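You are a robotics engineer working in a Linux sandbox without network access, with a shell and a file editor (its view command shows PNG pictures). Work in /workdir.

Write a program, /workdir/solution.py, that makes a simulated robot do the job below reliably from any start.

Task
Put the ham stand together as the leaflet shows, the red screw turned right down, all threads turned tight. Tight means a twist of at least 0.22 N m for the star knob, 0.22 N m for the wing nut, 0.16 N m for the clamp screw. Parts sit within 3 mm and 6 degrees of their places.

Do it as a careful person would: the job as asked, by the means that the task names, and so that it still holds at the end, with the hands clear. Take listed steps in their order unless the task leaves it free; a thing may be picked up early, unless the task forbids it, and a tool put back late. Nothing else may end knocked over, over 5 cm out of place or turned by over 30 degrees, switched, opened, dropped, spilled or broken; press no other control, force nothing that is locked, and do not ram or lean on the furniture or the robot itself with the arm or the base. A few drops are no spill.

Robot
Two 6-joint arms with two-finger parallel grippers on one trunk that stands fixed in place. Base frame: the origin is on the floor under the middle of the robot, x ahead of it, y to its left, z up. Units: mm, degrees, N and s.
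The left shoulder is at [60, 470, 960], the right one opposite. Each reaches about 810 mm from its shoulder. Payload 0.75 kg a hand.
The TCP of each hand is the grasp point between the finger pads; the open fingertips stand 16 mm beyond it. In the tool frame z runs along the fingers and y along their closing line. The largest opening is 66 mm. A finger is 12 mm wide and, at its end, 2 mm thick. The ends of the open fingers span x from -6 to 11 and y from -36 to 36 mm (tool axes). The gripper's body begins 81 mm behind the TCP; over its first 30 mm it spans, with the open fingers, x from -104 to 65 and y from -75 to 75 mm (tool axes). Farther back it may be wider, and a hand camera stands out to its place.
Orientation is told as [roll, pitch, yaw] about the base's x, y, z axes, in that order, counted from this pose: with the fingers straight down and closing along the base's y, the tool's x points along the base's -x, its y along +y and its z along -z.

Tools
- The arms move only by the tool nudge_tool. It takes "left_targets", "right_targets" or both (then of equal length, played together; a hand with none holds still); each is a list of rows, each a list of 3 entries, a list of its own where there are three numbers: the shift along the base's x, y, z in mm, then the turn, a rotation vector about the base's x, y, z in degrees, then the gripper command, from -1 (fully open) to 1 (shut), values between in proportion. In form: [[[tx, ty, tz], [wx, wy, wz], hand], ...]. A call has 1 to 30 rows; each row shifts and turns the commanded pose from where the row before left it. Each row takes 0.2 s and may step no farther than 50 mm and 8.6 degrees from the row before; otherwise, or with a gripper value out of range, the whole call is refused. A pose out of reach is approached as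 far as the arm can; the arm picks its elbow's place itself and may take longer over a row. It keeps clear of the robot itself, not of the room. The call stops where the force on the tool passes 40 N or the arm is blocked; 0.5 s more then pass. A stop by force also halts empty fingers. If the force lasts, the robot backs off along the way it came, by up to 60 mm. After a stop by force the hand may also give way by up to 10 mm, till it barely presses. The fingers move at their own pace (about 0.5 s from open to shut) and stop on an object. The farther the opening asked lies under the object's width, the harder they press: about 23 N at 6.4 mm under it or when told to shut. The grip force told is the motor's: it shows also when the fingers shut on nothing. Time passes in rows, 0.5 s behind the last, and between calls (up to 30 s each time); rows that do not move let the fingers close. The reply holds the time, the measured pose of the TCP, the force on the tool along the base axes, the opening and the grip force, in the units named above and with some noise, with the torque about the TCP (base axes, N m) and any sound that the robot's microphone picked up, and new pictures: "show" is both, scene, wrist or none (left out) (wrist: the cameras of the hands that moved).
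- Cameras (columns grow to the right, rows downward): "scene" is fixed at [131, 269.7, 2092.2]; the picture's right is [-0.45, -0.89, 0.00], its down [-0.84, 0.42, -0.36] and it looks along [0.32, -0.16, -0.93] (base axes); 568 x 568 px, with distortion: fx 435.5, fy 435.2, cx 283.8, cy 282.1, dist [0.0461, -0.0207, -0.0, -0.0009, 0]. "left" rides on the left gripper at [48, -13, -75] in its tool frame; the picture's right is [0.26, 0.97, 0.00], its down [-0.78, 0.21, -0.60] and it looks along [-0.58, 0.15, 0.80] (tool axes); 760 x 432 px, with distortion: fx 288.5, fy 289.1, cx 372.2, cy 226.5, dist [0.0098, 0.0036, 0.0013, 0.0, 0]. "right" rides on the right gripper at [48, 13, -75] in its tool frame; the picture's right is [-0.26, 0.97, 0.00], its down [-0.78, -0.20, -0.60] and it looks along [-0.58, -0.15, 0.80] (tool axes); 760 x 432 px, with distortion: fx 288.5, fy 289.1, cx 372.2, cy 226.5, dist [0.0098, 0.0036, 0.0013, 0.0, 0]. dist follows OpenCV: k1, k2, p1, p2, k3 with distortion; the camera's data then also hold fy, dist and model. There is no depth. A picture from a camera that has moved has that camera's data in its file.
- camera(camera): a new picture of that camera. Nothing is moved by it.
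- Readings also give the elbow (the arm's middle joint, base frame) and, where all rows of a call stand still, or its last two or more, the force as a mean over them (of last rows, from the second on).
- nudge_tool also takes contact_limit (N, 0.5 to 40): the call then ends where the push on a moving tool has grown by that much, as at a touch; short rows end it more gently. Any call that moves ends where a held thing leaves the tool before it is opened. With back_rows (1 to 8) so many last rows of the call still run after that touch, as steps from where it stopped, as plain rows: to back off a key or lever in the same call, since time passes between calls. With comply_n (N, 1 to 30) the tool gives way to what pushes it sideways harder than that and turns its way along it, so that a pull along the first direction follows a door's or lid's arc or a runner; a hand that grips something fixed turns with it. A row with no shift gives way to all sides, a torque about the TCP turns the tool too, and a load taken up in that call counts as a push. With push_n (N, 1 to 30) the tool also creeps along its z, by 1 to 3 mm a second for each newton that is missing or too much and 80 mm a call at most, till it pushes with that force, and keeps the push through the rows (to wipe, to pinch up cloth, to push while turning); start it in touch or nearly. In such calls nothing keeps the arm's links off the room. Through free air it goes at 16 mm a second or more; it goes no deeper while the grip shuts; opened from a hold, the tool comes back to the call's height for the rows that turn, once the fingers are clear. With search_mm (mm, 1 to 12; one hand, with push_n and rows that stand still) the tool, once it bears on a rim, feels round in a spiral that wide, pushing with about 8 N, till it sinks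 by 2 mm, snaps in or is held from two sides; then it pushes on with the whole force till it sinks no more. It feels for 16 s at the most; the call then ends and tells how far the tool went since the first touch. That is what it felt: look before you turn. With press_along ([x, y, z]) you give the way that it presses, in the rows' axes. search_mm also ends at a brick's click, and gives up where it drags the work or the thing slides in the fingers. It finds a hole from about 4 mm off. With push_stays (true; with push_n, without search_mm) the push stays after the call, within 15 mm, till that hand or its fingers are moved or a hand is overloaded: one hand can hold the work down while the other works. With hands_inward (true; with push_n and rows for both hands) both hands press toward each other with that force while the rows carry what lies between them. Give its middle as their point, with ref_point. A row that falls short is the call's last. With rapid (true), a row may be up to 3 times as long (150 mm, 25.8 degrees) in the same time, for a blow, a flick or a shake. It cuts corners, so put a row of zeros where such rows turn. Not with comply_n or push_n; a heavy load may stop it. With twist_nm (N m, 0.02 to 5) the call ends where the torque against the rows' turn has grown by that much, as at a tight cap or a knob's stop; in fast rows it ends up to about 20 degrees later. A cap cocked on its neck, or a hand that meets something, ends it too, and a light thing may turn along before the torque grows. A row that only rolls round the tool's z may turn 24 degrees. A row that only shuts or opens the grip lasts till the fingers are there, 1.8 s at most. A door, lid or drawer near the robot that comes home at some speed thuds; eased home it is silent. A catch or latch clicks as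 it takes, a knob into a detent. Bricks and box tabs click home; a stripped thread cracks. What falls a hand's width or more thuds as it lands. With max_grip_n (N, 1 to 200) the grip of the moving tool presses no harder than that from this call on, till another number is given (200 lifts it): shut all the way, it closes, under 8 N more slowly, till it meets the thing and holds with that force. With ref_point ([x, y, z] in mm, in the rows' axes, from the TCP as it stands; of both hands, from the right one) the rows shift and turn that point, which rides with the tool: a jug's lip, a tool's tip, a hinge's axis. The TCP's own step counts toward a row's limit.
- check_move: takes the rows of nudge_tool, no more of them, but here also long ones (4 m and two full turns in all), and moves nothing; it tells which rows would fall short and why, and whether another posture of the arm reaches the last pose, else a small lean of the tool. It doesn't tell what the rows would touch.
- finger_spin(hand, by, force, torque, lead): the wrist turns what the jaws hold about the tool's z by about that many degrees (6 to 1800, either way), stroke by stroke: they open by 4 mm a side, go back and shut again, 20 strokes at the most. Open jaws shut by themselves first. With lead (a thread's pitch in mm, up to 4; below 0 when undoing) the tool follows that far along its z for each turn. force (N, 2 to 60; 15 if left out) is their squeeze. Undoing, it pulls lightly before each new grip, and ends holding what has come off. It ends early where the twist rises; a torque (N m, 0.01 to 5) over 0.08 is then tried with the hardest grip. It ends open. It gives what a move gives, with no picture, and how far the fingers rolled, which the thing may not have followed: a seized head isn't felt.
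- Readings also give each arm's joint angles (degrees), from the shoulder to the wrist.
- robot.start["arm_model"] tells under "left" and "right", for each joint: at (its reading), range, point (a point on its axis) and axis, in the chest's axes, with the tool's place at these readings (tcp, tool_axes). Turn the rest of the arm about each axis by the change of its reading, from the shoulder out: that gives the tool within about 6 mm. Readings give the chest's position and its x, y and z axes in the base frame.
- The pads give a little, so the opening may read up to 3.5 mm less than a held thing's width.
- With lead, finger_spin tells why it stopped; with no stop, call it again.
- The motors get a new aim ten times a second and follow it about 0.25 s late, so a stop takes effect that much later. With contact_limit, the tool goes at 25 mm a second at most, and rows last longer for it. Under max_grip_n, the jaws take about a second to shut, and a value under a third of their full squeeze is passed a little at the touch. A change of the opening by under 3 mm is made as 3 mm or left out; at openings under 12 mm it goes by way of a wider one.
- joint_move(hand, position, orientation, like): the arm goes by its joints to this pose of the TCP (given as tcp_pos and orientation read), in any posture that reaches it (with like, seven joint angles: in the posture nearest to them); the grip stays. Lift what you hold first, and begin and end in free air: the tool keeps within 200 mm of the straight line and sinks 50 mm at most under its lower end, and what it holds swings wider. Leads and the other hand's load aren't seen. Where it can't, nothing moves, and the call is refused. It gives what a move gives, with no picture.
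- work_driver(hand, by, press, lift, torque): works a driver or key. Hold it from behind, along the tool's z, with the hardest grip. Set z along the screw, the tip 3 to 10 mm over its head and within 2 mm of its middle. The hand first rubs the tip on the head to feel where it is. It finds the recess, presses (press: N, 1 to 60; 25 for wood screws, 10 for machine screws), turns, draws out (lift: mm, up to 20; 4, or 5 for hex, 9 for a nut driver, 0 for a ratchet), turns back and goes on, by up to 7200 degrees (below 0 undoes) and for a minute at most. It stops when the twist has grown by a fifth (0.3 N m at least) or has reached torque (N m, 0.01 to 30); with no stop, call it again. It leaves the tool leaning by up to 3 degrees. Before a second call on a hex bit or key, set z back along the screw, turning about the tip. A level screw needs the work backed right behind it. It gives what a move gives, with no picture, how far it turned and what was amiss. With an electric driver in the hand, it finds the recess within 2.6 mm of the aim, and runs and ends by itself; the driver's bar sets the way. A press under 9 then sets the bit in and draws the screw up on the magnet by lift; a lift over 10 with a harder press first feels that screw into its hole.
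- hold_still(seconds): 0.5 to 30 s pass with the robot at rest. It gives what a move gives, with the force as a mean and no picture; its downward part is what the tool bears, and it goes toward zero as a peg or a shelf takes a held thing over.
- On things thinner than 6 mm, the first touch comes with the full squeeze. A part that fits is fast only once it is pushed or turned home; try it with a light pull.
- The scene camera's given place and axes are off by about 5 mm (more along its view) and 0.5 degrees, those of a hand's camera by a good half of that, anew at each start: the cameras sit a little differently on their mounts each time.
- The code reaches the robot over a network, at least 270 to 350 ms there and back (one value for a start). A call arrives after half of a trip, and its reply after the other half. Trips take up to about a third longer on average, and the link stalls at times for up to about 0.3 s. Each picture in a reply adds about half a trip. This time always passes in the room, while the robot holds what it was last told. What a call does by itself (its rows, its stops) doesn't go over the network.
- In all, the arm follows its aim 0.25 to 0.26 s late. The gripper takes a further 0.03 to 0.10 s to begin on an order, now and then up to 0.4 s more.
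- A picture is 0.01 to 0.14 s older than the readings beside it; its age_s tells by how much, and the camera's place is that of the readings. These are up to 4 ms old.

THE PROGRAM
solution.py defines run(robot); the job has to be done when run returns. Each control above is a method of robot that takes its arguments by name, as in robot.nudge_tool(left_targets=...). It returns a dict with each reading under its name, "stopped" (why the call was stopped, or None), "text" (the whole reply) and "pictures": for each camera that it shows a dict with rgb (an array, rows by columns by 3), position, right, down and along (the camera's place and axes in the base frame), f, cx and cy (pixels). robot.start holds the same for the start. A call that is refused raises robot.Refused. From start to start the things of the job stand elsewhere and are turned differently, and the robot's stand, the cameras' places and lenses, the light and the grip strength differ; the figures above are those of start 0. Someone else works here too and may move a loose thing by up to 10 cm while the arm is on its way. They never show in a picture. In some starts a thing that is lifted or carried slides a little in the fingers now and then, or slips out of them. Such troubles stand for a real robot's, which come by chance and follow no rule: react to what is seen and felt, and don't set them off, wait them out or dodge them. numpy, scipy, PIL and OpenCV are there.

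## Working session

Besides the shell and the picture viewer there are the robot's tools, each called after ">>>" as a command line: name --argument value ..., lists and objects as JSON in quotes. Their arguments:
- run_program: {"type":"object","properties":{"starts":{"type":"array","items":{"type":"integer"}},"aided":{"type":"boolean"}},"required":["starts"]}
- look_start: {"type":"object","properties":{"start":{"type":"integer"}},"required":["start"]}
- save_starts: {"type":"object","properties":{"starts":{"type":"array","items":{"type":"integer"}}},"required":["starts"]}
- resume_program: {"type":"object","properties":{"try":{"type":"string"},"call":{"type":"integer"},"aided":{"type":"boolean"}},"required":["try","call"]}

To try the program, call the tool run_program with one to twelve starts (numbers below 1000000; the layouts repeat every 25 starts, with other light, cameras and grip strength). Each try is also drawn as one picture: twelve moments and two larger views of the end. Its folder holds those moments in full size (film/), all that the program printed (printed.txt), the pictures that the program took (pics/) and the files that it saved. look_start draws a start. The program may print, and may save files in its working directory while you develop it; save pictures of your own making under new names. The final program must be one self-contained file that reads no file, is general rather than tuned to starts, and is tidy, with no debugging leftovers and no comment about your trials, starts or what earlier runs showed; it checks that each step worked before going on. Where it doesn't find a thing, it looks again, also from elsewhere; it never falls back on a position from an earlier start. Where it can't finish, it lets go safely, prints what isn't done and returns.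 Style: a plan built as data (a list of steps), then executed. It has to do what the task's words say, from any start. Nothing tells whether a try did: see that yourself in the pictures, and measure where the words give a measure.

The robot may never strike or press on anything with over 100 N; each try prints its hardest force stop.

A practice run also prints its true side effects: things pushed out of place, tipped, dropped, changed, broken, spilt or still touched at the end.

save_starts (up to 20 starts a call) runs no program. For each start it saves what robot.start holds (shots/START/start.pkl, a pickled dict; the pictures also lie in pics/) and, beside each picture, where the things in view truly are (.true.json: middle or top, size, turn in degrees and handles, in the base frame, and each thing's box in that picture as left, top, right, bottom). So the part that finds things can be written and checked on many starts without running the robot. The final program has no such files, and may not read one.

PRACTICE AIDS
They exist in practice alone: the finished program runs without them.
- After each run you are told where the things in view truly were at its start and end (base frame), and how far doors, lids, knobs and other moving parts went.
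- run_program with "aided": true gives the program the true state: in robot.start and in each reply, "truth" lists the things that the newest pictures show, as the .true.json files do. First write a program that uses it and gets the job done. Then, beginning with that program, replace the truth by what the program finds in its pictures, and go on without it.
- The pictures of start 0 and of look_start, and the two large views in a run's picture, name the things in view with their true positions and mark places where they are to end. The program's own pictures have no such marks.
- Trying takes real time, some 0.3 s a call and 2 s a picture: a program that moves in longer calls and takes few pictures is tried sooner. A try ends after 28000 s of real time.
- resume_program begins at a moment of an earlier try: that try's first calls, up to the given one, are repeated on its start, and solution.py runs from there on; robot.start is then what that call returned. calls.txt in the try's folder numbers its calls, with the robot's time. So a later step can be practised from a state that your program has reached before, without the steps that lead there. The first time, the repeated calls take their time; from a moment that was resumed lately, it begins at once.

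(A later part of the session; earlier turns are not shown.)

```bash
cd /workdir; tail -3 train6.log; ps aux | grep train.py | head -3; wc -l src/*.py; nproc; free -g
```

```text
8000 [0.6857 0.0386] [0.2545 0.0133] 2229
10000 [0.6879 0.0391] [0.2668 0.0129] 2757
12000 [0.6902 0.0383] [0.2679 0.0131] 3252
agent    14497  0.0  0.0   4324  2672 ?        S    22:14   0:00 grep train.py
    16 src/00_head.py
   168 src/10_geometry.py
   126 src/20_shapes.py
   251 src/30_arm.py
   144 src/35_room.py
    58 src/38_net.py
   218 src/40_camera.py
   181 src/55_fit.py
    62 src/60_routes.py
   311 src/65_grasps.py
   227 src/70_bench.py
   620 src/80_job.py
    60 src/90_plan.py
    14 src/95_run.py
  1503 src/99_weights.py
  3959 total
2
               total        used        free      shared  buff/cache   available
Mem:               3           1           2           0           0           2
Swap:              0           0           0
```

```bash
cd /workdir; cat src/80_job.py
```

```text
# ---------------------------------------------------------------------------------------------
# A part in the hand.
# ---------------------------------------------------------------------------------------------
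PADS = np.array([(PAD_MIDDLE, side * 12, FINGERTIP - 7) for side in (-1, 1)])
SIGHT_AXES = turn(-28 * EY)         # in the tool's frame: across the camera's sight of the pads, between them, along it
SPIRAL = np.array([0.17 * a * np.array([np.cos(a), np.sin(a), 0]) for a in 3.3 * np.sqrt(np.arange(1, 49))])
CIRCLE = np.array([(np.cos(a), np.sin(a), 0) for a in np.radians(range(0, 360, 60))])


@dataclass
class Held:
    part: Part
    arm: Arm
    pinch: Pinch
    holds: list             # the ways in which it may be held: the tool in the part's frame
    misses: list = field(default_factory=list)      # the holds under which it has failed to go into its seat

    def __post_init__(self):
        self.hold, self.opening = self.holds[0], self.arm.opening

    @property
    def pose(self):
        return self.arm.tool @ inverse(self.hold)

    @property
    def load(self):
        return apply(inverse(self.hold), self.part.shape.skin)

    @property
    def has_width(self):
        """Whether the fingers stand as far apart as the pinch should leave them."""
        return max(self.pinch.width - 6.5, 0.7) < self.arm.opening < self.pinch.width + 5.5

    @property
    def has_shifted(self):
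        """Whether the fingers have felt a change since the last look."""
        return abs(self.arm.opening - self.opening) > 1.5

    @property
    def can_be_seated(self):
        lines = twins(self.part.kind)[:, :3, :3] @ unit(np.array(self.pinch.line, float))
        square = abs(lines @ self.hold[:3, 1]).max() > np.cos(np.radians(20 if self.part.shape.symmetry == 6 else 10))
        return square and self.has_width and len(self.misses) < 3

    def slid(self, first, second):
        """How much sliding and pivoting lies between two holds, in mm."""
        motion = inverse(first) @ second
        return norm(apply(motion, PADS.mean(0)) - PADS.mean(0)) + norm(turn_vector(motion)) / 3

    def check(self):
        """Fits the part between the fingers; a slide is believed only if the picture clearly speaks for it."""
        arm, part, kind = self.arm, self.part, self.part.kind
        if self.has_shifted:
            arm.grip(0)
        view, tool, part.pose = arm.look(self.pinch.width), arm.tool, self.pose
        doubt = 0.3 if self.has_shifted else 1

        def fitted(hold, spread, reaches, sharp=True):
            return refine({kind: part.shape}, tool @ inverse(hold), [view], spread, reaches, axes=tool[:3, :3] @ SIGHT_AXES, sharp=sharp)

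        def best_of(holds):
            fits = [fitted(hold, (0.7, 0.3, 0.3, 0.7, 1.2, 0.7), (1.8, 1.2, 0.9)) for hold in holds]
            judge(kind, fits, [view], (), part.centre)
            worths = [0.7 * fit.share + 0.3 * fit.overlap - 0.08 * sum(self.slid(hold, miss) < 2.5 for miss in self.misses)
                      - doubt * min(0.1 * (slid > 0.1) + 0.007 * slid + 0.02 * age
                                    for age, slid in enumerate(self.slid(hold, old) for old in self.holds))
                      for fit, hold in zip(fits, holds)]
            return max(zip(worths, fits, holds), key=lambda option: option[0])

        worth, fit, hold = best_of(self.holds)
        if worth < 0.8:
            down = unit(-tool[2, :3] * (1, 0, 1))
            slides = [self.hold @ pose(-shift) for shift in (0 * down, 4 * EX, -4 * EX, 5 * down, 11 * down, 19 * down, -8 * down, -20 * down)]
            slides += [self.hold @ about(PADS.mean(0), side * degrees * EY) for degrees in (8, 18, 32, 55) for side in (-1, 1)]
            slides = [inverse(fitted(slide, (4, 0.5, 2, 1.5, 8, 1.5), reaches, sharp).pose) @ tool
                      for slide in slides for reaches, sharp in (((4, 2.5, 1.5), True), ((8, 5, 3, 2), False))]
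            worth, fit, hold = best_of(self.holds + slides)
        if arm.opening < 0.7 and (self.pinch.width > 4 or fit.score < GOOD_FIT):
            raise Lost('the part has slipped out of the fingers')
        self.holds = [hold] + [other for other in self.holds if other is not hold]
        part.pose, self.hold, self.opening = fit.pose, inverse(fit.pose) @ tool, arm.opening
        return view

    def enter(self, step, seat):
        """Feels the part onto its post or into its hole; tells whether it went in."""
        arm, shape, entry = self.arm, self.part.shape, shifted(seat, step.depth * EZ)
        underside = shape.high[2] * (seat[2, 2] < 0)
        noses = apply(inverse(self.hold), [(x, 0, underside) for x in {-step.spread, step.spread}])
        over, goals = shifted(entry, 3.5 * EZ) @ self.hold, apply(entry @ self.hold, noses)
        needed = min(3.5, 0.6 * step.depth)

        def sunk():
            return np.min(goals[:, 2] - apply(arm.tool, noses)[:, 2])

        def rub(offsets):
            arm.follow([pressed + arm.fix(touch, noses, goals + offset, LEVEL) - touch for offset in offsets], free=False)

        arm.slide(over, 6)
        if arm.trim(over, noses, LEVEL, 0.45) > 5 or sunk() < -12:
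            return False
        pressed = arm.solve(shifted(arm.tool, -(7 - sunk()) * EZ))
        arm.follow(np.linspace(arm.joints, pressed, 7)[1:], free=False)
        touch = arm.joints
        for offsets in np.split(np.vstack([np.zeros((4, 3)), SPIRAL]), 13):
            if sunk() < needed:
                rub(offsets)
        if step.shallow:
            pressed = arm.solve(shifted(arm.place(pressed), -3 * EZ))
            rub([*3 * CIRCLE, *3 * CIRCLE, np.zeros(3)])
        return sunk() >= needed

    def lower(self, step, drop):
        """Wiggles the part that has just gone in down to where it is let go; tells whether it got there."""
        arm, start, top, goal, stalls = self.arm, self.arm.tool, self.pose[2, 3], drop.pose[2, 3] + drop.fall, 0
        while self.pose[2, 3] > goal + 3 and stalls < 4 and abs(arm.opening - self.opening) < 3:
            heights = np.linspace(self.pose[2, 3], max(self.pose[2, 3] - 11, goal - 2), 7)
            path = arm.solve(np.array([shifted(start, (height - top) * EZ) for height in heights]))
            arm.follow([*(arm.nudged(joints, PADS, (1.5 + stalls) * way) for joints, way in zip(path[1:], CIRCLE)), path[-1]], free=False)
            stalls = (stalls + 1) * (self.pose[2, 3] > heights[2])
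        if not drop.fall and self.pose[2, 3] < goal + 5:
            arm.slide(shifted(start, (goal - 3 - top) * EZ), 4, free=False)
        self.check()
        return self.pose[2, 3] < goal + min(5, 0.6 * step.depth)

    def insert(self, step, drop):
        """Puts the part onto its post or into its hole; tells whether it may be let go."""
        try:
            return self.enter(step, drop.pose) and self.lower(step, drop)
        except Stopped:
            self.check()
            return False

    def touch_down(self, drop):
        tool = shifted(drop.pose, drop.fall * EZ) @ self.hold
        self.arm.slide(shifted(tool, 5 * EZ), 8)
        self.arm.slide(shifted(tool, -3.5 * EZ * (drop.fall == 0)), 3, free=False)


# ---------------------------------------------------------------------------------------------
# Turning a threaded part tight.
# ---------------------------------------------------------------------------------------------
PITCH = 1.25
GRIPS = {'nut': (8, 0, 26), 'knob': (21.5, 8.5, 45), 'screw': (40.5, 7, 35)}    # the grip's height, its depth and the jaws' opening
SWING, STEP = 7.5, 3.75     # degrees a row, at speed and when feeling for the twist
TWIST_DOUBT = 0.1           # N m that the joints' friction may add to a reading


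def crossings(costs, swerves, longest):
    """The cheapest ways of growing length along a ring of rows, with these costs for a change of column: their costs and cells."""
    totals = [costs]
    for _ in range(longest):
        totals.append(costs + np.roll((totals[-1][:, None] + swerves).min(-1), 1, 0))
        cells = [np.unravel_index(totals[-1].argmin(), costs.shape)]
        for total in totals[-2::-1]:
            row, column = cells[-1]
            cells.append((row - 1, (total[row - 1] + swerves[column]).argmin()))
        yield totals[-1].min(), np.transpose(cells)


class Thread:
    """A part on its thread. A leaning hand swings round the axis in strokes: clockwise shut, and back open."""
    leans = box(range(-60, 61, 4), (0,), (0,))[:, :2]   # how the hand may tilt about the jaws' line, and how that line may slant
    steady_elbow = 42   # with the elbow stretched further, the arm wanders
    stage = 4           # the height at which it may be changed to another way of turning
    lift = 0            # how far the hand draws back between strokes
    first = 0           # where on its swing the hand begins the next stroke
    slack = 70          # how far the hand may swing before a tight part stops it
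    watch_every = 4     # strokes

    def __init__(self, bench, step):
        self.bench, self.step, self.part, self.home = bench, step, step.part, shifted(bench.seat(step), -step.travel * EZ)
        self.height, self.yaw = self.part.pose[2, 3] - self.home[2, 3], heading(self.part.pose[:3, 0])
        self.opening, self.arm, self.holds = GRIPS[step.kind][2], None, None
        self.lowest, self.at = 0, 0

    def placed(self, height, bearing=0):
        return pose(self.home[:3, 3] + height * EZ, turn(bearing * EZ))

    def level(self, height):
        """The frame of the holds while the part stands so high."""
        return self.placed(height)

    @property
    def tools(self):
        return self.level(self.height) @ self.holds

    def depths(self, rotations):
        """How far the fingertips reach past the grip."""
        return np.full(rotations.shape[:-2], GRIPS[self.part.kind][1])

    def holds_at(self, bearings, leans):
        rotations = hinge(2, bearings) @ hinge(0, leans[..., 1]) @ aim(0, leans[..., 0])
        holds = np.tile(np.eye(4), rotations.shape[:-2] + (1, 1))
        holds[..., :3, :3], holds[..., :3, 3] = rotations, GRIPS[self.part.kind][0] * EZ - PAD_MIDDLE * rotations[..., 0]
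        return backed(holds, FINGERTIP - self.depths(rotations)[..., None])

    def room(self):
        return self.bench.room(self.part)

    def span_cost(self, span):
        return 600 / span + (55 / span) ** 6 if span <= 180 else np.inf

    def options(self):
        """Ways to swing round the part till it is as low as planned: their cost, the arm and the holds."""
        room, holds = self.room(), self.holds_at(np.arange(0, 360, SWING)[:, None], self.leans)
        low, high = (self.level(height) @ holds.reshape(-1, 4, 4) for height in (self.lowest, self.height))
        changes = abs(self.leans[:, None] - self.leans)
        swerves = np.where(changes.max(-1) > 5, np.inf, changes.sum(-1) / 40)
        awkward = np.sum((self.leans / (150, 22)) ** 2, -1) + (self.leans[:, 1] / 20) ** 6
        for arm in self.bench.arms:
            risks = room.risk_along(arm, [low, high, backed(high, max(self.lift, 25))], self.opening)
            costs = (risks / 6) ** 2 + (np.maximum(self.steady_elbow - arm.solve(low)[:, 2], 0) / 9) ** 2
            for cost, (rows, columns) in crossings(costs.reshape(holds.shape[:2]) + awkward, swerves, 26):
                leans = cv2.blur(self.leans[columns], (1, 3), borderType=cv2.BORDER_REPLICATE)
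                yield cost + self.span_cost(SWING * (len(rows) - 1)), arm, self.holds_at(SWING * rows, leans)

    def plan(self):
        """Chooses how to turn it: all the way down, or only part of the way if that leaves more room."""
        for self.lowest in (0, self.stage) if self.height > 1.5 * self.stage else (0,):
            cost, self.arm, self.holds = min(self.options(), key=lambda option: option[0])
            if cost < 11:
                return
        if cost == np.inf:
            raise Trouble('there is no room to turn it')

    def watch(self, view):
        """Fits how far the part has turned and sunk."""
        part, blockers = self.part, self.bench.blockers(self.part.centre, self.part)
        fits = [refine({part.kind: part.shape}, part.pose @ spun(EZ, yaw), [view], (0.4, 0.4, 2, 0.3, 0.3, 15), (4, 2, 1.2, 0.8), blockers)
                for yaw in np.arange(0, 360 / part.shape.symmetry, 30)]
        judge(part.kind, fits, [view], blockers)
        fit = max(fits, key=lambda fit: fit.score + 0.03 * (fit is fits[0]))
        if fit.score < GOOD_FIT:
            raise Trouble('it is not to be seen on its thread')
        self.height, self.yaw = max((self.height + fit.pose[2, 3] - self.home[2, 3]) / 2, 0), heading(fit.pose[:3, 0])
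        part.pose = self.placed(self.height, self.yaw)

    def swing_back(self, is_down):
        """Opens the hand and takes it to where the next stroke begins."""
        way = np.linspace(self.at, self.first, abs(self.first - self.at) + 1).astype(int)
        rising = [backed(self.tools[self.at], back) for back in np.arange(11, self.lift * is_down, 11)]
        self.arm.width, self.at = self.opening, self.first
        self.arm.follow(self.arm.solve(np.array([*rising, *backed(self.tools[way], self.lift)])), wait=True)

    def close_in(self):
        """Brings the open fingers round the part; tells whether they got there."""
        return self.arm.trim(self.tools[self.at], PADS, LEVEL, 1.1) < 4

    @property
    def turned(self):
        """How far the hand has swung since the stroke began."""
        return 90 + wrap(heading(self.tools[self.at, :3, 1]) - heading(self.arm.tool[:3, 1]) - 90)

    @property
    def twist(self):
        return -self.arm.torque @ self.arm.tool[:3, 2]

    def path(self):
        """The postures of the next stroke, in which the hand sinks with the thread."""
        tools = self.tools[self.at:]
        return self.arm.solve(shifted(tools, -np.outer(np.minimum(np.arange(len(tools)) * SWING * PITCH / 360, self.height), EZ)))

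    def rush(self, path):
        """Swings at speed; tells whether nothing hindered that."""
        try:
            self.arm.follow(path[1:], free=False, wait=True, twist_nm=1.25 * self.step.twist)
        except Stopped as stop:
            if stop.is_twist or stop.is_slip:
                return False
            raise
        return True

    def lean_on(self, path):
        """Swings on step by step; tells the hardest twist that the part has stood."""
        arm, hardest = self.arm, 0
        steps = np.linspace(path[:-1], path[1:], round(SWING / STEP) + 1, axis=1)[:, 1:].reshape(-1, 6)
        arm.grip(0)
        opening = arm.opening
        try:
            for joints in steps[max(round(self.turned / STEP), 0):][:round(self.slack / STEP)]:
                arm.follow([joints], free=False)
                hardest = max(hardest, self.twist)
                if hardest > self.step.twist + 2 * TWIST_DOUBT or arm.opening < opening - 5:
                    break
        except Stopped as stop:
            if not stop.is_slip:
< truncated lines 289-321 >
...f.at], self.lift)
            self.bench.go(self.arm, self.arm.solve(backed(start, max(25 - self.lift, 0))), self.bench.room(), opening=self.opening)
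            try:
                self.arm.slide(start, 8)
                tight = self.work()
            finally:
                self.bench.withdraw(self.arm, self.opening, max(25 - self.lift, 0))


class WingNut(Thread):
    """With their tips on the foot, the fingers pinch the hub and slip on against the wings when it gets hard."""
    leans = box(range(-55, 56, 5), range(-30, 31, 5), (0,))[:, :2]
    stage = 1
    steady_elbow = 52
    slack = 130
    watch_every = 1
    press = 5           # how far under the foot's top the fingertips are aimed

    @property
    def lift(self):
        return 33 + self.height

    @property
    def first(self):
        """The first hold that lies between the wings."""
        leads = (heading(self.holds[:, :3, 1].T) - self.yaw) % 180
        return np.argmax((leads > 54) & (leads < 122))

    def level(self, height):
        return self.placed(0)

    def depths(self, rotations):
        lowest = (rotations[..., 2, :] @ box((-4.5, 6), (-10, 10), (0,)).T).min(-1)
        return (GRIPS['nut'][0] + lowest) / -rotations[..., 2, 2]

    def room(self):
        foot = step_for('foot').part
        return self.bench.room(self.part, foot, besides=[apply(foot.pose, foot.shape.pieces[1])])

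    def watch(self, view):
        foot, centre = step_for('foot').part, self.part.centre
        still, moved = (refine({'foot': foot.shape}, foot.pose, [view], (spread, spread, 0.2, 0.1, 0.1, spread / 3), (6, 3, 2, 1.2),
                               self.bench.blockers(centre, foot)) for spread in (0.5, 3))
        if moved.share > still.share + 0.1 and norm(apply(moved.pose @ inverse(foot.pose), centre) - centre) > 3:
            raise Trouble('the stand has slid')
        super().watch(view)

    def span_cost(self, span):
        """Only a swing of about half a turn meets the wings however they stand."""
        return max(185 - span, 0) / 4 if span > (125 if self.lowest else 175) else np.inf

    def close_in(self):
        arm, start = self.arm, shifted(self.tools[self.first], 2 * EZ)
        if self.at != self.first:
            self.swing_back(False)
        arm.slide(start, 8, free=False)
        if arm.tool[2, 3] > start[2, 3] + 9:
            return False
        arm.anchor()
        if arm.trim(start, PADS, np.diag([1, 1, 0.4]), 1.1) > 4:
            return False
        arm.follow(self.path()[:1], free=False)
        return True

    def path(self):
        return self.arm.solve(shifted(self.tools[self.at:], -self.press * EZ))


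# ---------------------------------------------------------------------------------------------
# Carrying out a step.
# ---------------------------------------------------------------------------------------------
class Job(Bench):
    held = None

    def do(self, step):
        """Works until the step is seen to be done, going on from whatever state a mishap leaves."""
        self.shunned, self.looked_after, views, knocks, tight = [], [], [], 0, False
        for _ in range(20):
            try:
                if not views and not self.held:
                    views = self.study_seat(step)
                if step.part not in self.parts:
                    step.part = self.next_part(step)
                if not step.part.seated:
                    planner, tight = Planner(self.arms, self.room(step.part), step, self.seat(step)), False
                    self.held = self.held or self.take(step.part, planner)
                    self.deliver(planner, views)
                if step.part.seated and not self.confirm(step):
                    views = []
                elif step.part.seated:
                    if not step.twist or tight and step.part.pose[2, 3] < step.home[2, 3] + 2:
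                        return
                    (WingNut if step.kind == 'nut' else Thread)(self, step).tighten()
                    tight = True
            except Trouble as trouble:
                print(f'{step.name}: {trouble}')
                knocks += isinstance(trouble, Stopped) and not trouble.is_slip
                if knocks > 2:
                    raise GiveUp('the arm keeps running into something') from trouble
                if isinstance(trouble, Lost):
                    self.give_up_on(step)
                if isinstance(trouble, (Stopped, Lost)) and not self.held:
                    views = []
        raise GiveUp('too many tries')

    def give_up_on(self, step):
        """Deals with a part that has gone astray: it may have dropped into its seat, or lie anywhere near."""
        part, dropped, self.held = step.part, self.held, None
        if dropped and norm((part.centre - apply(self.seat(step), part.shape.middle))[:2]) < 12:
            part.seated, part.pose = True, self.seat(step)
        else:
            self.forget(part)

    def seat(self, step):
        host = step_for(step.host)
        return nearest_twin(host.kind, host.part.pose, host.seat) @ inverse(host.seat) @ step.seat if host else self.board @ step.seat

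    def study_seat(self, step):
        """Two close views of the post or hole that a part goes to."""
        views = self.looks_at(apply(self.seat(step), step.depth * EZ), (110, 140, 180), 2)
        self.follow_board(step.seat[:3, 3], views)
        self.fit_seat(step, views)
        return views

    def fit_board(self, place, views, guess=np.eye(4), spread=1.5):
        reaches = (12, 8, 5) * (spread > 3) + (3, 2, 1.2, 1.2)
        return refine(STAND, guess, views, (spread, spread, 0.3, 0.05, 0.05, spread / 4), reaches, self.blockers(place))

    def follow_board(self, place, views):
        """If close views of a place hint that the mat has slid, looks from afar, and lets the world's frame go with it."""
        near, far = self.fit_board(place, views), self.fit_board(place, views, spread=6)
        if views and (far.share > near.share + 0.08 or near.share < 0.4 or norm(apply(near.pose, place) - place) > 3):
            wide = self.looks_at(place * (0, 0.7, 0) + DECK * EZ, (240, 300), 3, views[0].arm)
            guesses = [np.eye(4), far.pose, pose(board_centre(wide + views, np.zeros(3), 60))]
            fit = max((self.fit_board(place, wide + views, guess, 9) for guess in guesses), key=lambda fit: fit.share)
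            if fit.share > 0.4 and norm(apply(fit.pose, place) - place) > 2:
                for arm in self.arms:
                    rebase(arm, [view for view in views if view.arm is arm], inverse(fit.pose))

    def fit_seat(self, step, views):
        """Fits the board, and the part that has the step's hole."""
        place, host = step.seat[:3, 3], step_for(step.host)
        fit = self.fit_board(place, views)
        self.board = fit.pose if fit.share > 0.4 and norm(apply(fit.pose, place) - place) < 4 else np.eye(4)
        if host:
            due = self.board @ host.seat
            fit = refine({host.kind: host.part.shape}, due, views, (1, 1, 0.3, 0.2, 0.2, 1), (3, 2, 1.2, 1.2), self.blockers(place, host.part))
            host.part.pose = fit.pose if fit.share > 0.4 and displacement(host.kind, due, fit.pose) < 4 else due

    def next_part(self, step):
        """The loose part of the step's kind that is in its seat already, or else the easiest to build in."""
        if self.missing(step.kind):
            self.search(step.kind)
        loose = [part for part in self.parts if part.kind == step.kind and not part.seated]
        for part in loose:
            if step.accepts(inverse(self.seat(step)) @ part.pose):
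                part.seated = True
                return part
        if len(loose) > 1:
            loose.sort(key=lambda part: Planner(self.arms, self.room(part), step, self.seat(step)).pick(part.pose).cost)
        if not loose:
            raise GiveUp('the part is nowhere to be seen')
        return loose[0]

    def approach(self, part, planner):
        """Brings an open hand before a part and looks until the pick is sure."""
        views = []
        for _ in range(6):
            pick, planned = planner.pick(part.pose), part.pose
            if pick.cost == np.inf:
                self.locate(part, self.looks_at(part.centre, (120, 160, 210), 3))
                raise Trouble('there is no way to take hold of the part')
            arm, before = pick.arm, backed(pick.tool, 40)
            views = [view for view in views if view.arm is arm]
            if not views:
                views = self.looks_at(part.centre, (120, 160, 210), 1, arm, [(before @ arm.mount)[:3, 3]])
                self.locate(part, views)
            if displacement(part.kind, planned, part.pose) < 7:
                with self.shunning(pick.tool):
                    self.go(arm, arm.solve(before), self.room(), opening=pick.opening)
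                views.append(arm.look())
                self.locate(part, views)
                self.catch_up(part, views)
                motion = part.pose @ inverse(planned)
                pick.tool, pick.pose = motion @ pick.tool, motion @ pick.pose
                if displacement(part.kind, planned, part.pose) < 7 and pick_risk(planner.room, arm, pick.tool[None], pick.opening) < np.inf:
                    return pick
                self.shunned.append(pick.tool)
        raise Trouble('the views of the part do not agree')

    @contextmanager
    def shunning(self, tool):
        """Keeps later plans away from a tool pose if there is trouble with it now."""
        try:
            yield
        except Trouble:
            self.shunned.append(tool)
            raise

    def take(self, part, planner):
        pick = self.approach(part, planner)
        arm, pinch = pick.arm, pick.grasp.pinch
        with self.shunning(pick.tool):
            try:
                for back, pace in ((14, 12), (-0.5, 5)):
                    arm.slide(backed(pick.tool, back), pace)
                    miss = arm.trim(backed(pick.tool, back), PADS, pick.tool[:3, :3] * (1, 1, 0.35 if back < 0 else 0.1), 0.6)
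                if miss > 3:
                    raise Trouble('the hand is held up')
                arm.grip(0)
                as_it_lay, line = inverse(pick.pose) @ arm.tool, unit(np.array(pinch.line, float))
                squared_up = about(pinch.point, swing(as_it_lay[:3, 1], line * np.sign(line @ as_it_lay[:3, 1]))) @ as_it_lay
                holds = [shifted(hold, hold[:3, 1] * (hold[:3, 1] @ (pinch.point - hold[:3, 3]))) for hold in (squared_up, as_it_lay)]
                held = Held(part, arm, pinch, holds)
                if not held.has_width:
                    raise Trouble('the fingers have missed their hold')
            except Trouble:
                self.withdraw(arm, pick.opening)
                raise
        self.held = held
        in_seat = norm((part.centre - planner.seat[:3, 3])[:2]) < 6
        arm.slide(shifted(arm.tool, max(30, in_seat * (planner.step.entry + 15 - part.pose[2, 3])) * EZ), 8)
        held.check()
        return held

    def withdraw(self, arm, opening, distance=35):
        arm.relax()
        arm.grip(opening)
        arm.anchor()
        arm.slide(backed(arm.tool, distance), 8)

    def let_go(self, placement, seated=False):
        held, self.held = self.held, None
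        held.part.pose, held.part.seated = placement, seated
        self.withdraw(held.arm, held.pinch.opening)

    def deliver(self, planner, views):
        """Takes the held part to its seat, or to a place for a new hold."""
        held, step, arm = self.held, planner.step, self.held.arm
        if held.has_shifted:
            held.check()
        for _ in range(8):
            drop, planned = planner.drop(arm, held.hold, held.pinch, held.can_be_seated), held.hold
            if drop.cost == np.inf:
                raise GiveUp('there is no place to bring the part to')
            hover = shifted(drop.pose, (step.depth * drop.is_seat + HOVER) * EZ) @ held.hold
            with self.shunning(hover):
                self.go(arm, arm.solve(hover), planner.room, held.load)
            view = held.check()
            if displacement(step.kind, inverse(planned), inverse(held.hold)) > 4:
                continue
            if not drop.is_seat:
                self.shunned.append(drop.pose @ held.hold)
                held.touch_down(drop)
                return self.let_go(drop.rest)
            self.fit_seat(step, views + [view])
            drop.pose = self.seat(step) @ inverse(planner.seat) @ drop.pose
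            if held.insert(step, drop):
                return self.let_go(drop.pose if step.twist else self.seat(step), seated=True)
            held.misses.append(held.holds[0])
            arm.relax()
            arm.slide(shifted(arm.tool, max(hover[2, 3] - arm.tool[2, 3], 20) * EZ), 8)
            held.check()
        raise Trouble('the part keeps shifting in the fingers')

    def confirm(self, step):
        """Tells whether the step's part is seen in its seat, or on its thread; if not, it counts as loose again."""
        part, views, expected = step.part, [], inverse(self.seat(step)) @ step.part.pose
        spread, yaws = ((1, 1, 3, 2, 2, 20), range(0, 360 // part.shape.symmetry, 30)) if step.twist else ((1.5, 1.5, 2, 3, 3, 2), [0])
        for enough in (GOOD_FIT + 0.1, GOOD_FIT - 0.2):
            views += self.looks_at(part.centre, (120, 150, 190), 2, unlike=[view.pose[:3, 3] for view in views])
            self.follow_board(step.seat[:3, 3], views)
            self.fit_seat(step, views)
            seat, blockers = self.seat(step), self.blockers(part.centre, part)
            fits = [refine({part.kind: part.shape}, seat @ expected @ spun(EZ, yaw), views, spread, (5, 3, 2, 1.2, 1.2), blockers) for yaw in yaws]
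            fit = judge(part.kind, fits, views, blockers)[0]
            if fit.score > enough and step.accepts(inverse(seat) @ fit.pose):
                part.pose = fit.pose
                break
        else:
            part.seated = False
            self.locate(part, views)
        part.seated = step.accepts(inverse(seat) @ part.pose)
        if part.seated:
            part.pose = pose(seat[:3, 3] * (1, 1, 0) + part.pose[2, 3] * EZ, turn(heading(part.pose[:3, 0]) * EZ)) if step.twist else seat
        return part.seated

    def stand_down(self):
        """Puts down what is still held and takes the hands away."""
        with suppress(Trouble):
            if self.held:
                held, room = self.held, self.room(self.held.part)
                step = next(step for step in PLAN if step.part is held.part)
                drop = Planner(self.arms, room, step, self.seat(step)).drop(held.arm, held.hold, held.pinch, False)
                self.go(held.arm, held.arm.solve(shifted(drop.pose, HOVER * EZ) @ held.hold), room, held.load)
                held.touch_down(drop)
                self.let_go(drop.rest)
        if self.held:
            self.let_go(self.held.pose)
        self.park()
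```

```bash
cd /workdir; sed -n 285,325p src/80_job.py; cat src/30_arm.py
```

```text
                if hardest > self.step.twist + 2 * TWIST_DOUBT or arm.opening < opening - 5:
                    break
        except Stopped as stop:
            if not stop.is_slip:
                raise
        return max(hardest, self.twist)

    def stroke(self, gently):
        """One swing; tells whether the part has stood the whole twist."""
        path, self.arm.width = self.path(), 0
        if not gently and self.rush(path) and self.twist < self.step.twist + TWIST_DOUBT:
            return False
        return self.lean_on(path) > self.step.twist + TWIST_DOUBT

    def work(self):
        """Strokes as far down as planned; tells whether the part has stood the twist twice running."""
        stood = 0
        for count in range(1, int(2.5 * 360 * (self.height + 3) / PITCH / SWING / len(self.holds)) + 6):
            is_in = self.close_in()
            if is_in:
                stood, turned = (stood + 1) * self.stroke(stood > 0), self.turned
                self.yaw, self.height = self.yaw - turned, max(self.height - PITCH * turned / 360, 0)
                self.part.pose = self.placed(self.height, self.yaw)
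                self.at = int(np.clip(self.at + round(turned / SWING), 0, len(self.holds) - 1))
            self.swing_back(True)
            if stood == 2 or self.height < self.lowest:
                return stood == 2
            if count % self.watch_every == 0 or stood or not is_in:
                self.watch(self.arm.look())
        raise Trouble('it does not come tight')

    def tighten(self):
        tight = False
        while not tight:
            self.plan()
            self.at = self.first
            start = backed(self.tools[self.at], self.lift)
            self.bench.go(self.arm, self.arm.solve(backed(start, max(25 - self.lift, 0))), self.bench.room(), opening=self.opening)
            try:
                self.arm.slide(start, 8)
                tight = self.work()


# ---------------------------------------------------------------------------------------------
# The arms. Joint angles are degrees, poses here are told from the shoulder.
# ---------------------------------------------------------------------------------------------
ELBOW_OUT, UPPER_ARM, FOREARM, HAND = 60.0, 300.0, 300.0, 199.8
SHOULDERS = {'left': np.array([60.0, 470.0, 960.0]), 'right': np.array([60.0, -470.0, 960.0])}
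JOINT_LOW = np.array([-170, -95, 24, -165, 12, -168.0])
JOINT_HIGH = np.array([170, 67, 160, 165, 123, 168.0])
FINGERS_DOWN = np.diag([-1.0, 1.0, -1.0])
EASY_REACH = 592.0      # from the shoulder to the wrist
WIDEST = 66.0
COUNTER = 900.0
LEVEL = np.diag([1, 1, 0.12])       # weights under which the height hardly counts


class Trouble(Exception):
    """Something did not come out as it should."""


class Stopped(Trouble):
    """The robot ended a move early."""

    @property
    def is_slip(self):
        return 'left the tool' in str(self)

    @property
    def is_twist(self):
        return 'torque grew' in str(self)


class NoWay(Trouble):
    """Something stands between the arm and its goal."""


class Lost(Trouble):
    """A part is not where it was thought to be."""


class GiveUp(Exception):
    """Further tries are of no use."""


def hinge(axis, degrees):
    """Rotation matrices about the base's y (axis 1) or z (axis 2) for an array of angles."""
    c, s = np.cos(np.radians(degrees)), np.sin(np.radians(degrees))
    i, j = (axis + 1) % 3, (axis + 2) % 3
    matrix = np.zeros(np.shape(degrees) + (3, 3))
    matrix[..., axis, axis], matrix[..., i, i], matrix[..., j, j] = 1, c, c
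    matrix[..., i, j], matrix[..., j, i] = -s, s
    return matrix


def links(joints):
    """The elbow's and the wrist's place and the tool's rotation."""
    q = np.moveaxis(np.asarray(joints, float), -1, 0)
    upper = hinge(2, q[0]) @ hinge(1, q[1])
    fore = upper @ hinge(1, q[2])
    elbow = upper @ np.array([ELBOW_OUT, 0, UPPER_ARM])
    return elbow, elbow + FOREARM * fore[..., 2], fore @ hinge(2, q[3]) @ hinge(1, q[4]) @ hinge(2, q[5])


def forward(joints):
    _, wrist, rotation = links(joints)
    tool = np.zeros(wrist.shape[:-1] + (4, 4))
    tool[..., :3, :3], tool[..., :3, 3], tool[..., 3, 3] = rotation, wrist + HAND * rotation[..., 2], 1
    return tool


def backward(tool):
    """The joint angles for tool poses, elbow up; out of reach, the elbow's angle is below its range."""
    wrist = tool[..., :3, 3] - HAND * tool[..., :3, 2]
    upper, lead = np.hypot(ELBOW_OUT, UPPER_ARM), np.arctan2(ELBOW_OUT, UPPER_ARM)
    bend = np.arccos(np.clip((np.sum(wrist ** 2, -1) - upper ** 2 - FOREARM ** 2) / (2 * upper * FOREARM), -1, 1))
    waist = np.degrees(np.arctan2(wrist[..., 1], wrist[..., 0]))
    shoulder = np.degrees(np.arctan2(np.hypot(wrist[..., 0], wrist[..., 1]), wrist[..., 2]) - lead
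                          - np.arctan2(FOREARM * np.sin(bend), upper + FOREARM * np.cos(bend)))
    elbow = np.degrees(bend + lead)
    w = np.swapaxes(hinge(2, waist) @ hinge(1, shoulder + elbow), -1, -2) @ tool[..., :3, :3]
    hand = np.degrees([np.arctan2(w[..., 1, 2], w[..., 0, 2]), np.arccos(np.clip(w[..., 2, 2], -1, 1)),
                       np.arctan2(w[..., 2, 1], -w[..., 2, 0])])
    return np.stack([waist, shoulder, elbow, *hand], -1)


def leeway(joints):
    """How many degrees the joint that is nearest to the end of its working range has left."""
    return np.minimum(joints - JOINT_LOW, JOINT_HIGH - joints).min(-1)


def strain(joints):
    """How bad postures are: near the end of a joint's range, and stretched out, where the arm is least steady."""
    spare = np.stack([leeway(joints) / 4, (joints[..., 2] - JOINT_LOW[2]) / 12])
    return np.where(spare[0] > 0, 2.5 * np.exp(-abs(spare)).sum(0), np.inf)


def aim(bearing, tilt, roll=0.0):
    """The tool's rotation with the fingers leaning out of the vertical toward a bearing."""
    return hinge(2, bearing) @ hinge(1, -np.asarray(tilt)) @ FINGERS_DOWN @ hinge(2, -np.asarray(roll))


def droop(joints):
    """How far the soft joints give way to the arm's weight, and the friction that holds each back."""
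    elbow, wrist, rotation = links(joints)
    q = np.moveaxis(np.asarray(joints, float), -1, 0)
    hand, fore = wrist + HAND / 2 * rotation[..., 2], (elbow + wrist) / 2
    upper = 0.4 * elbow + 0.7 * fore + 0.9 * hand
    lower = 0.7 * fore + 0.9 * hand - 1.6 * elbow
    outward = hinge(2, q[0])[..., 0]
    shoulder, bend, none = np.sum(upper * outward, -1) / 102, np.sum(lower * outward, -1) / 102, 0 * q[0]
    pitch_axis = (hinge(2, q[0]) @ hinge(1, q[1] + q[2]) @ hinge(2, q[3]))[..., 1]
    load = np.cross(hand - wrist, -EZ) * 0.9 / 102
    sag = [none, 0.16 * shoulder, 0.17 * bend, 0.8 * np.sum(load * unit(wrist - elbow), -1),
           0.3 * np.sum(load * pitch_axis, -1), none]
    friction = [none + 0.28, 0.15 + 0.06 * abs(shoulder), none + 0.45, none + 0.13, none + 0.11, none + 0.22]
    return np.stack(sag, -1), np.stack(friction, -1)


class Arm:
    """One arm: its readings, its calibration and the rows that move it."""

    def __init__(self, robot, side):
        self.robot, self.side = robot, side
        self.read(robot.start)
        self.base = pose(SHOULDERS[side])       # the shoulder in the world
        self.offsets = np.zeros(6)              # true joint angles less their readings
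        self.given_mount = inverse(forward(self.joints)) @ self.camera_pose(robot.start['pictures'][side])
        self.mount = self.given_mount           # the camera in the tool's frame
        self.way = np.zeros(6)                  # the way that each joint has last moved
        self.aimed = self.joints - 0.75 * droop(self.joints)[0]
        self.width = self.opening
        self.hand = 1 if side == 'left' else -1
        self.parked = backward(pose([190, 0, 200], aim(0, 0))) + 60 * self.hand * np.eye(6)[0]

    def read(self, reply):
        side = self.side
        rotation = Rotation.from_euler('xyz', reply[side + '_orientation'], degrees=True).as_matrix()
        self.joints = backward(pose(reply[side + '_tcp_pos'] - SHOULDERS[side], rotation @ FINGERS_DOWN))
        self.opening = reply[side + '_opening']
        self.force, self.torque = np.array(reply[side + '_ft_force']), np.array(reply[side + '_wrist_torque'])

    def camera_pose(self, picture):
        return shifted(picture_pose(picture), -SHOULDERS[self.side])

    def place(self, joints):
        """Where the tool truly is at these readings."""
        return self.base @ forward(joints + self.offsets)

    def solve(self, tool):
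        return backward(inverse(self.base) @ tool) - self.offsets

    @property
    def tool(self):
        return self.place(self.joints)

    def send(self, aims, wait=False, **options):
        """Commands joint angles as rows, after waiting for the fingers if told so."""
        last, grip = forward(self.aimed), float(np.clip(1 - 2 * self.width / WIDEST, -1, 1))
        rows = [[[0, 0, 0], [0, 0, 0], grip]] * wait
        for joints in aims:
            goal = forward(joints)
            shift, spin = goal[:3, 3] - last[:3, 3], turn_vector(goal[:3, :3] @ last[:3, :3].T)
            count = int(max(norm(shift) / 49, norm(spin) / 8.5)) + 1
            rows += [[(shift / count).tolist(), (spin / count).tolist(), grip]] * count
            last, self.aimed = goal, joints
        for first in range(0, len(rows), 30):
            reply = self.robot.nudge_tool(**{self.side + '_targets': rows[first:first + 30]}, **options)
            self.read(reply)
            if reply['stopped']:
                self.way[:] = 0
                self.anchor()
                raise Stopped(reply['stopped'])

    def anchor(self):
        """In free air: takes the readings as the result of what was last commanded."""
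        sag, friction = droop(self.joints)
        self.aimed = self.joints - sag + friction * self.way

    def follow(self, path, free=True, **options):
        """Goes along joint angles, leading each joint by its sag and its friction."""
        path, reached, ways = np.asarray(path), self.joints.copy(), []
        for joints in path:
            moves = abs(joints - reached) > 0.08
            self.way[moves], reached[moves] = np.sign(joints - reached)[moves], joints[moves]
            ways.append(self.way.copy())
        sag, friction = droop(path)
        self.send(path - sag + friction * ways, **options)
        if free:
            self.anchor()

    def travel(self, stops):
        """Goes by the joints through some postures, easing off at the end."""
        path = [self.joints]
        for stop in stops:
            start = path[-1]
            count = int(max(norm((forward(stop) - forward(start))[:3, 3]) / 40, norm(stop - start) / 11)) + 1
            path += [start + (stop - start) * k / count for k in range(1, count + 1)]
        ending = [path[-2] + (path[-1] - path[-2]) * share for share in (0.6, 0.9, 1.0)]
        self.follow(path[1:-1] + ending)

    def slide(self, goal, pace=12.0, **options):
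        """Moves the tool straight to a pose, so many mm a row."""
        start = self.tool
        spin = norm(turn_vector(goal[:3, :3] @ start[:3, :3].T))
        count = int(max(norm(goal[:3, 3] - start[:3, 3]) / pace, spin / 6)) + 1
        shares = np.r_[np.arange(1, count), count - 0.3, count] / count
        self.follow(self.solve(np.array([blend(start, goal, share) for share in shares])), **options)

    def fix(self, joints, points, goals, weights, first=3):
        """Joint angles, changed from the wrist or the elbow on, that bring some points of the tool nearest to their goals."""
        movable = np.eye(6)[first:]
        placed = carry(self.place(joints + np.r_[np.zeros((1, 6)), 0.1 * movable]), points) @ weights
        slope = (placed[1:] - placed[0]).reshape(len(movable), -1) / 0.1
        step = np.linalg.solve(slope @ slope.T + 0.1 * np.eye(len(movable)), slope @ (goals @ weights - placed[0]).ravel())
        return joints + step @ movable

    def nudged(self, joints, points, offset):
        """Joint angles in which the wrist has taken some points of the tool aside."""
        return self.fix(joints, points, apply(self.place(joints), points) + offset, LEVEL)

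    def trim(self, goal, points, weights, tolerance):
        """Makes up for what friction has left undone, with the finest joints that can; tells what is left."""
        goals, resisted = apply(goal, points), np.zeros(3)

        def miss(joints):
            return norm((apply(self.place(joints), points) - goals) @ weights, axis=1).max()

        for coarse in (True, True, True, True, False, False, False):
            wrist, elbow = (self.fix(self.joints, points, goals, weights, first) for first in (3, 2))
            fine = [joints for joints in (wrist, elbow) if miss(joints) < tolerance and abs(joints - self.joints).max() < 3]
            if miss(self.joints) > tolerance and (coarse or miss(self.joints) > miss(wrist) + tolerance / 2):
                self.follow([(*fine, self.solve(goal))[0] if coarse else wrist])
                resisted += np.mean(goals - apply(self.tool, points), axis=0) * (coarse and not fine)
            if norm(resisted) > 13:
                break
        return miss(self.joints)

    def relax(self):
        """Takes the push off what the hand touches."""
        self.way[:] = 0
        self.follow([self.joints], free=False)

    def grip(self, width):
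        self.width = width
        self.send([], wait=True)

    def look(self, held_width=0.0):
        """A view from the hand; a held thing spreads the fingers a little more than they read."""
        picture = self.robot.camera(camera=self.side)['pictures'][self.side]
        joints = backward(self.camera_pose(picture) @ inverse(self.given_mount))
        return View(picture, self, joints, np.clip(held_width - 0.5, self.opening, self.opening + 4))
```

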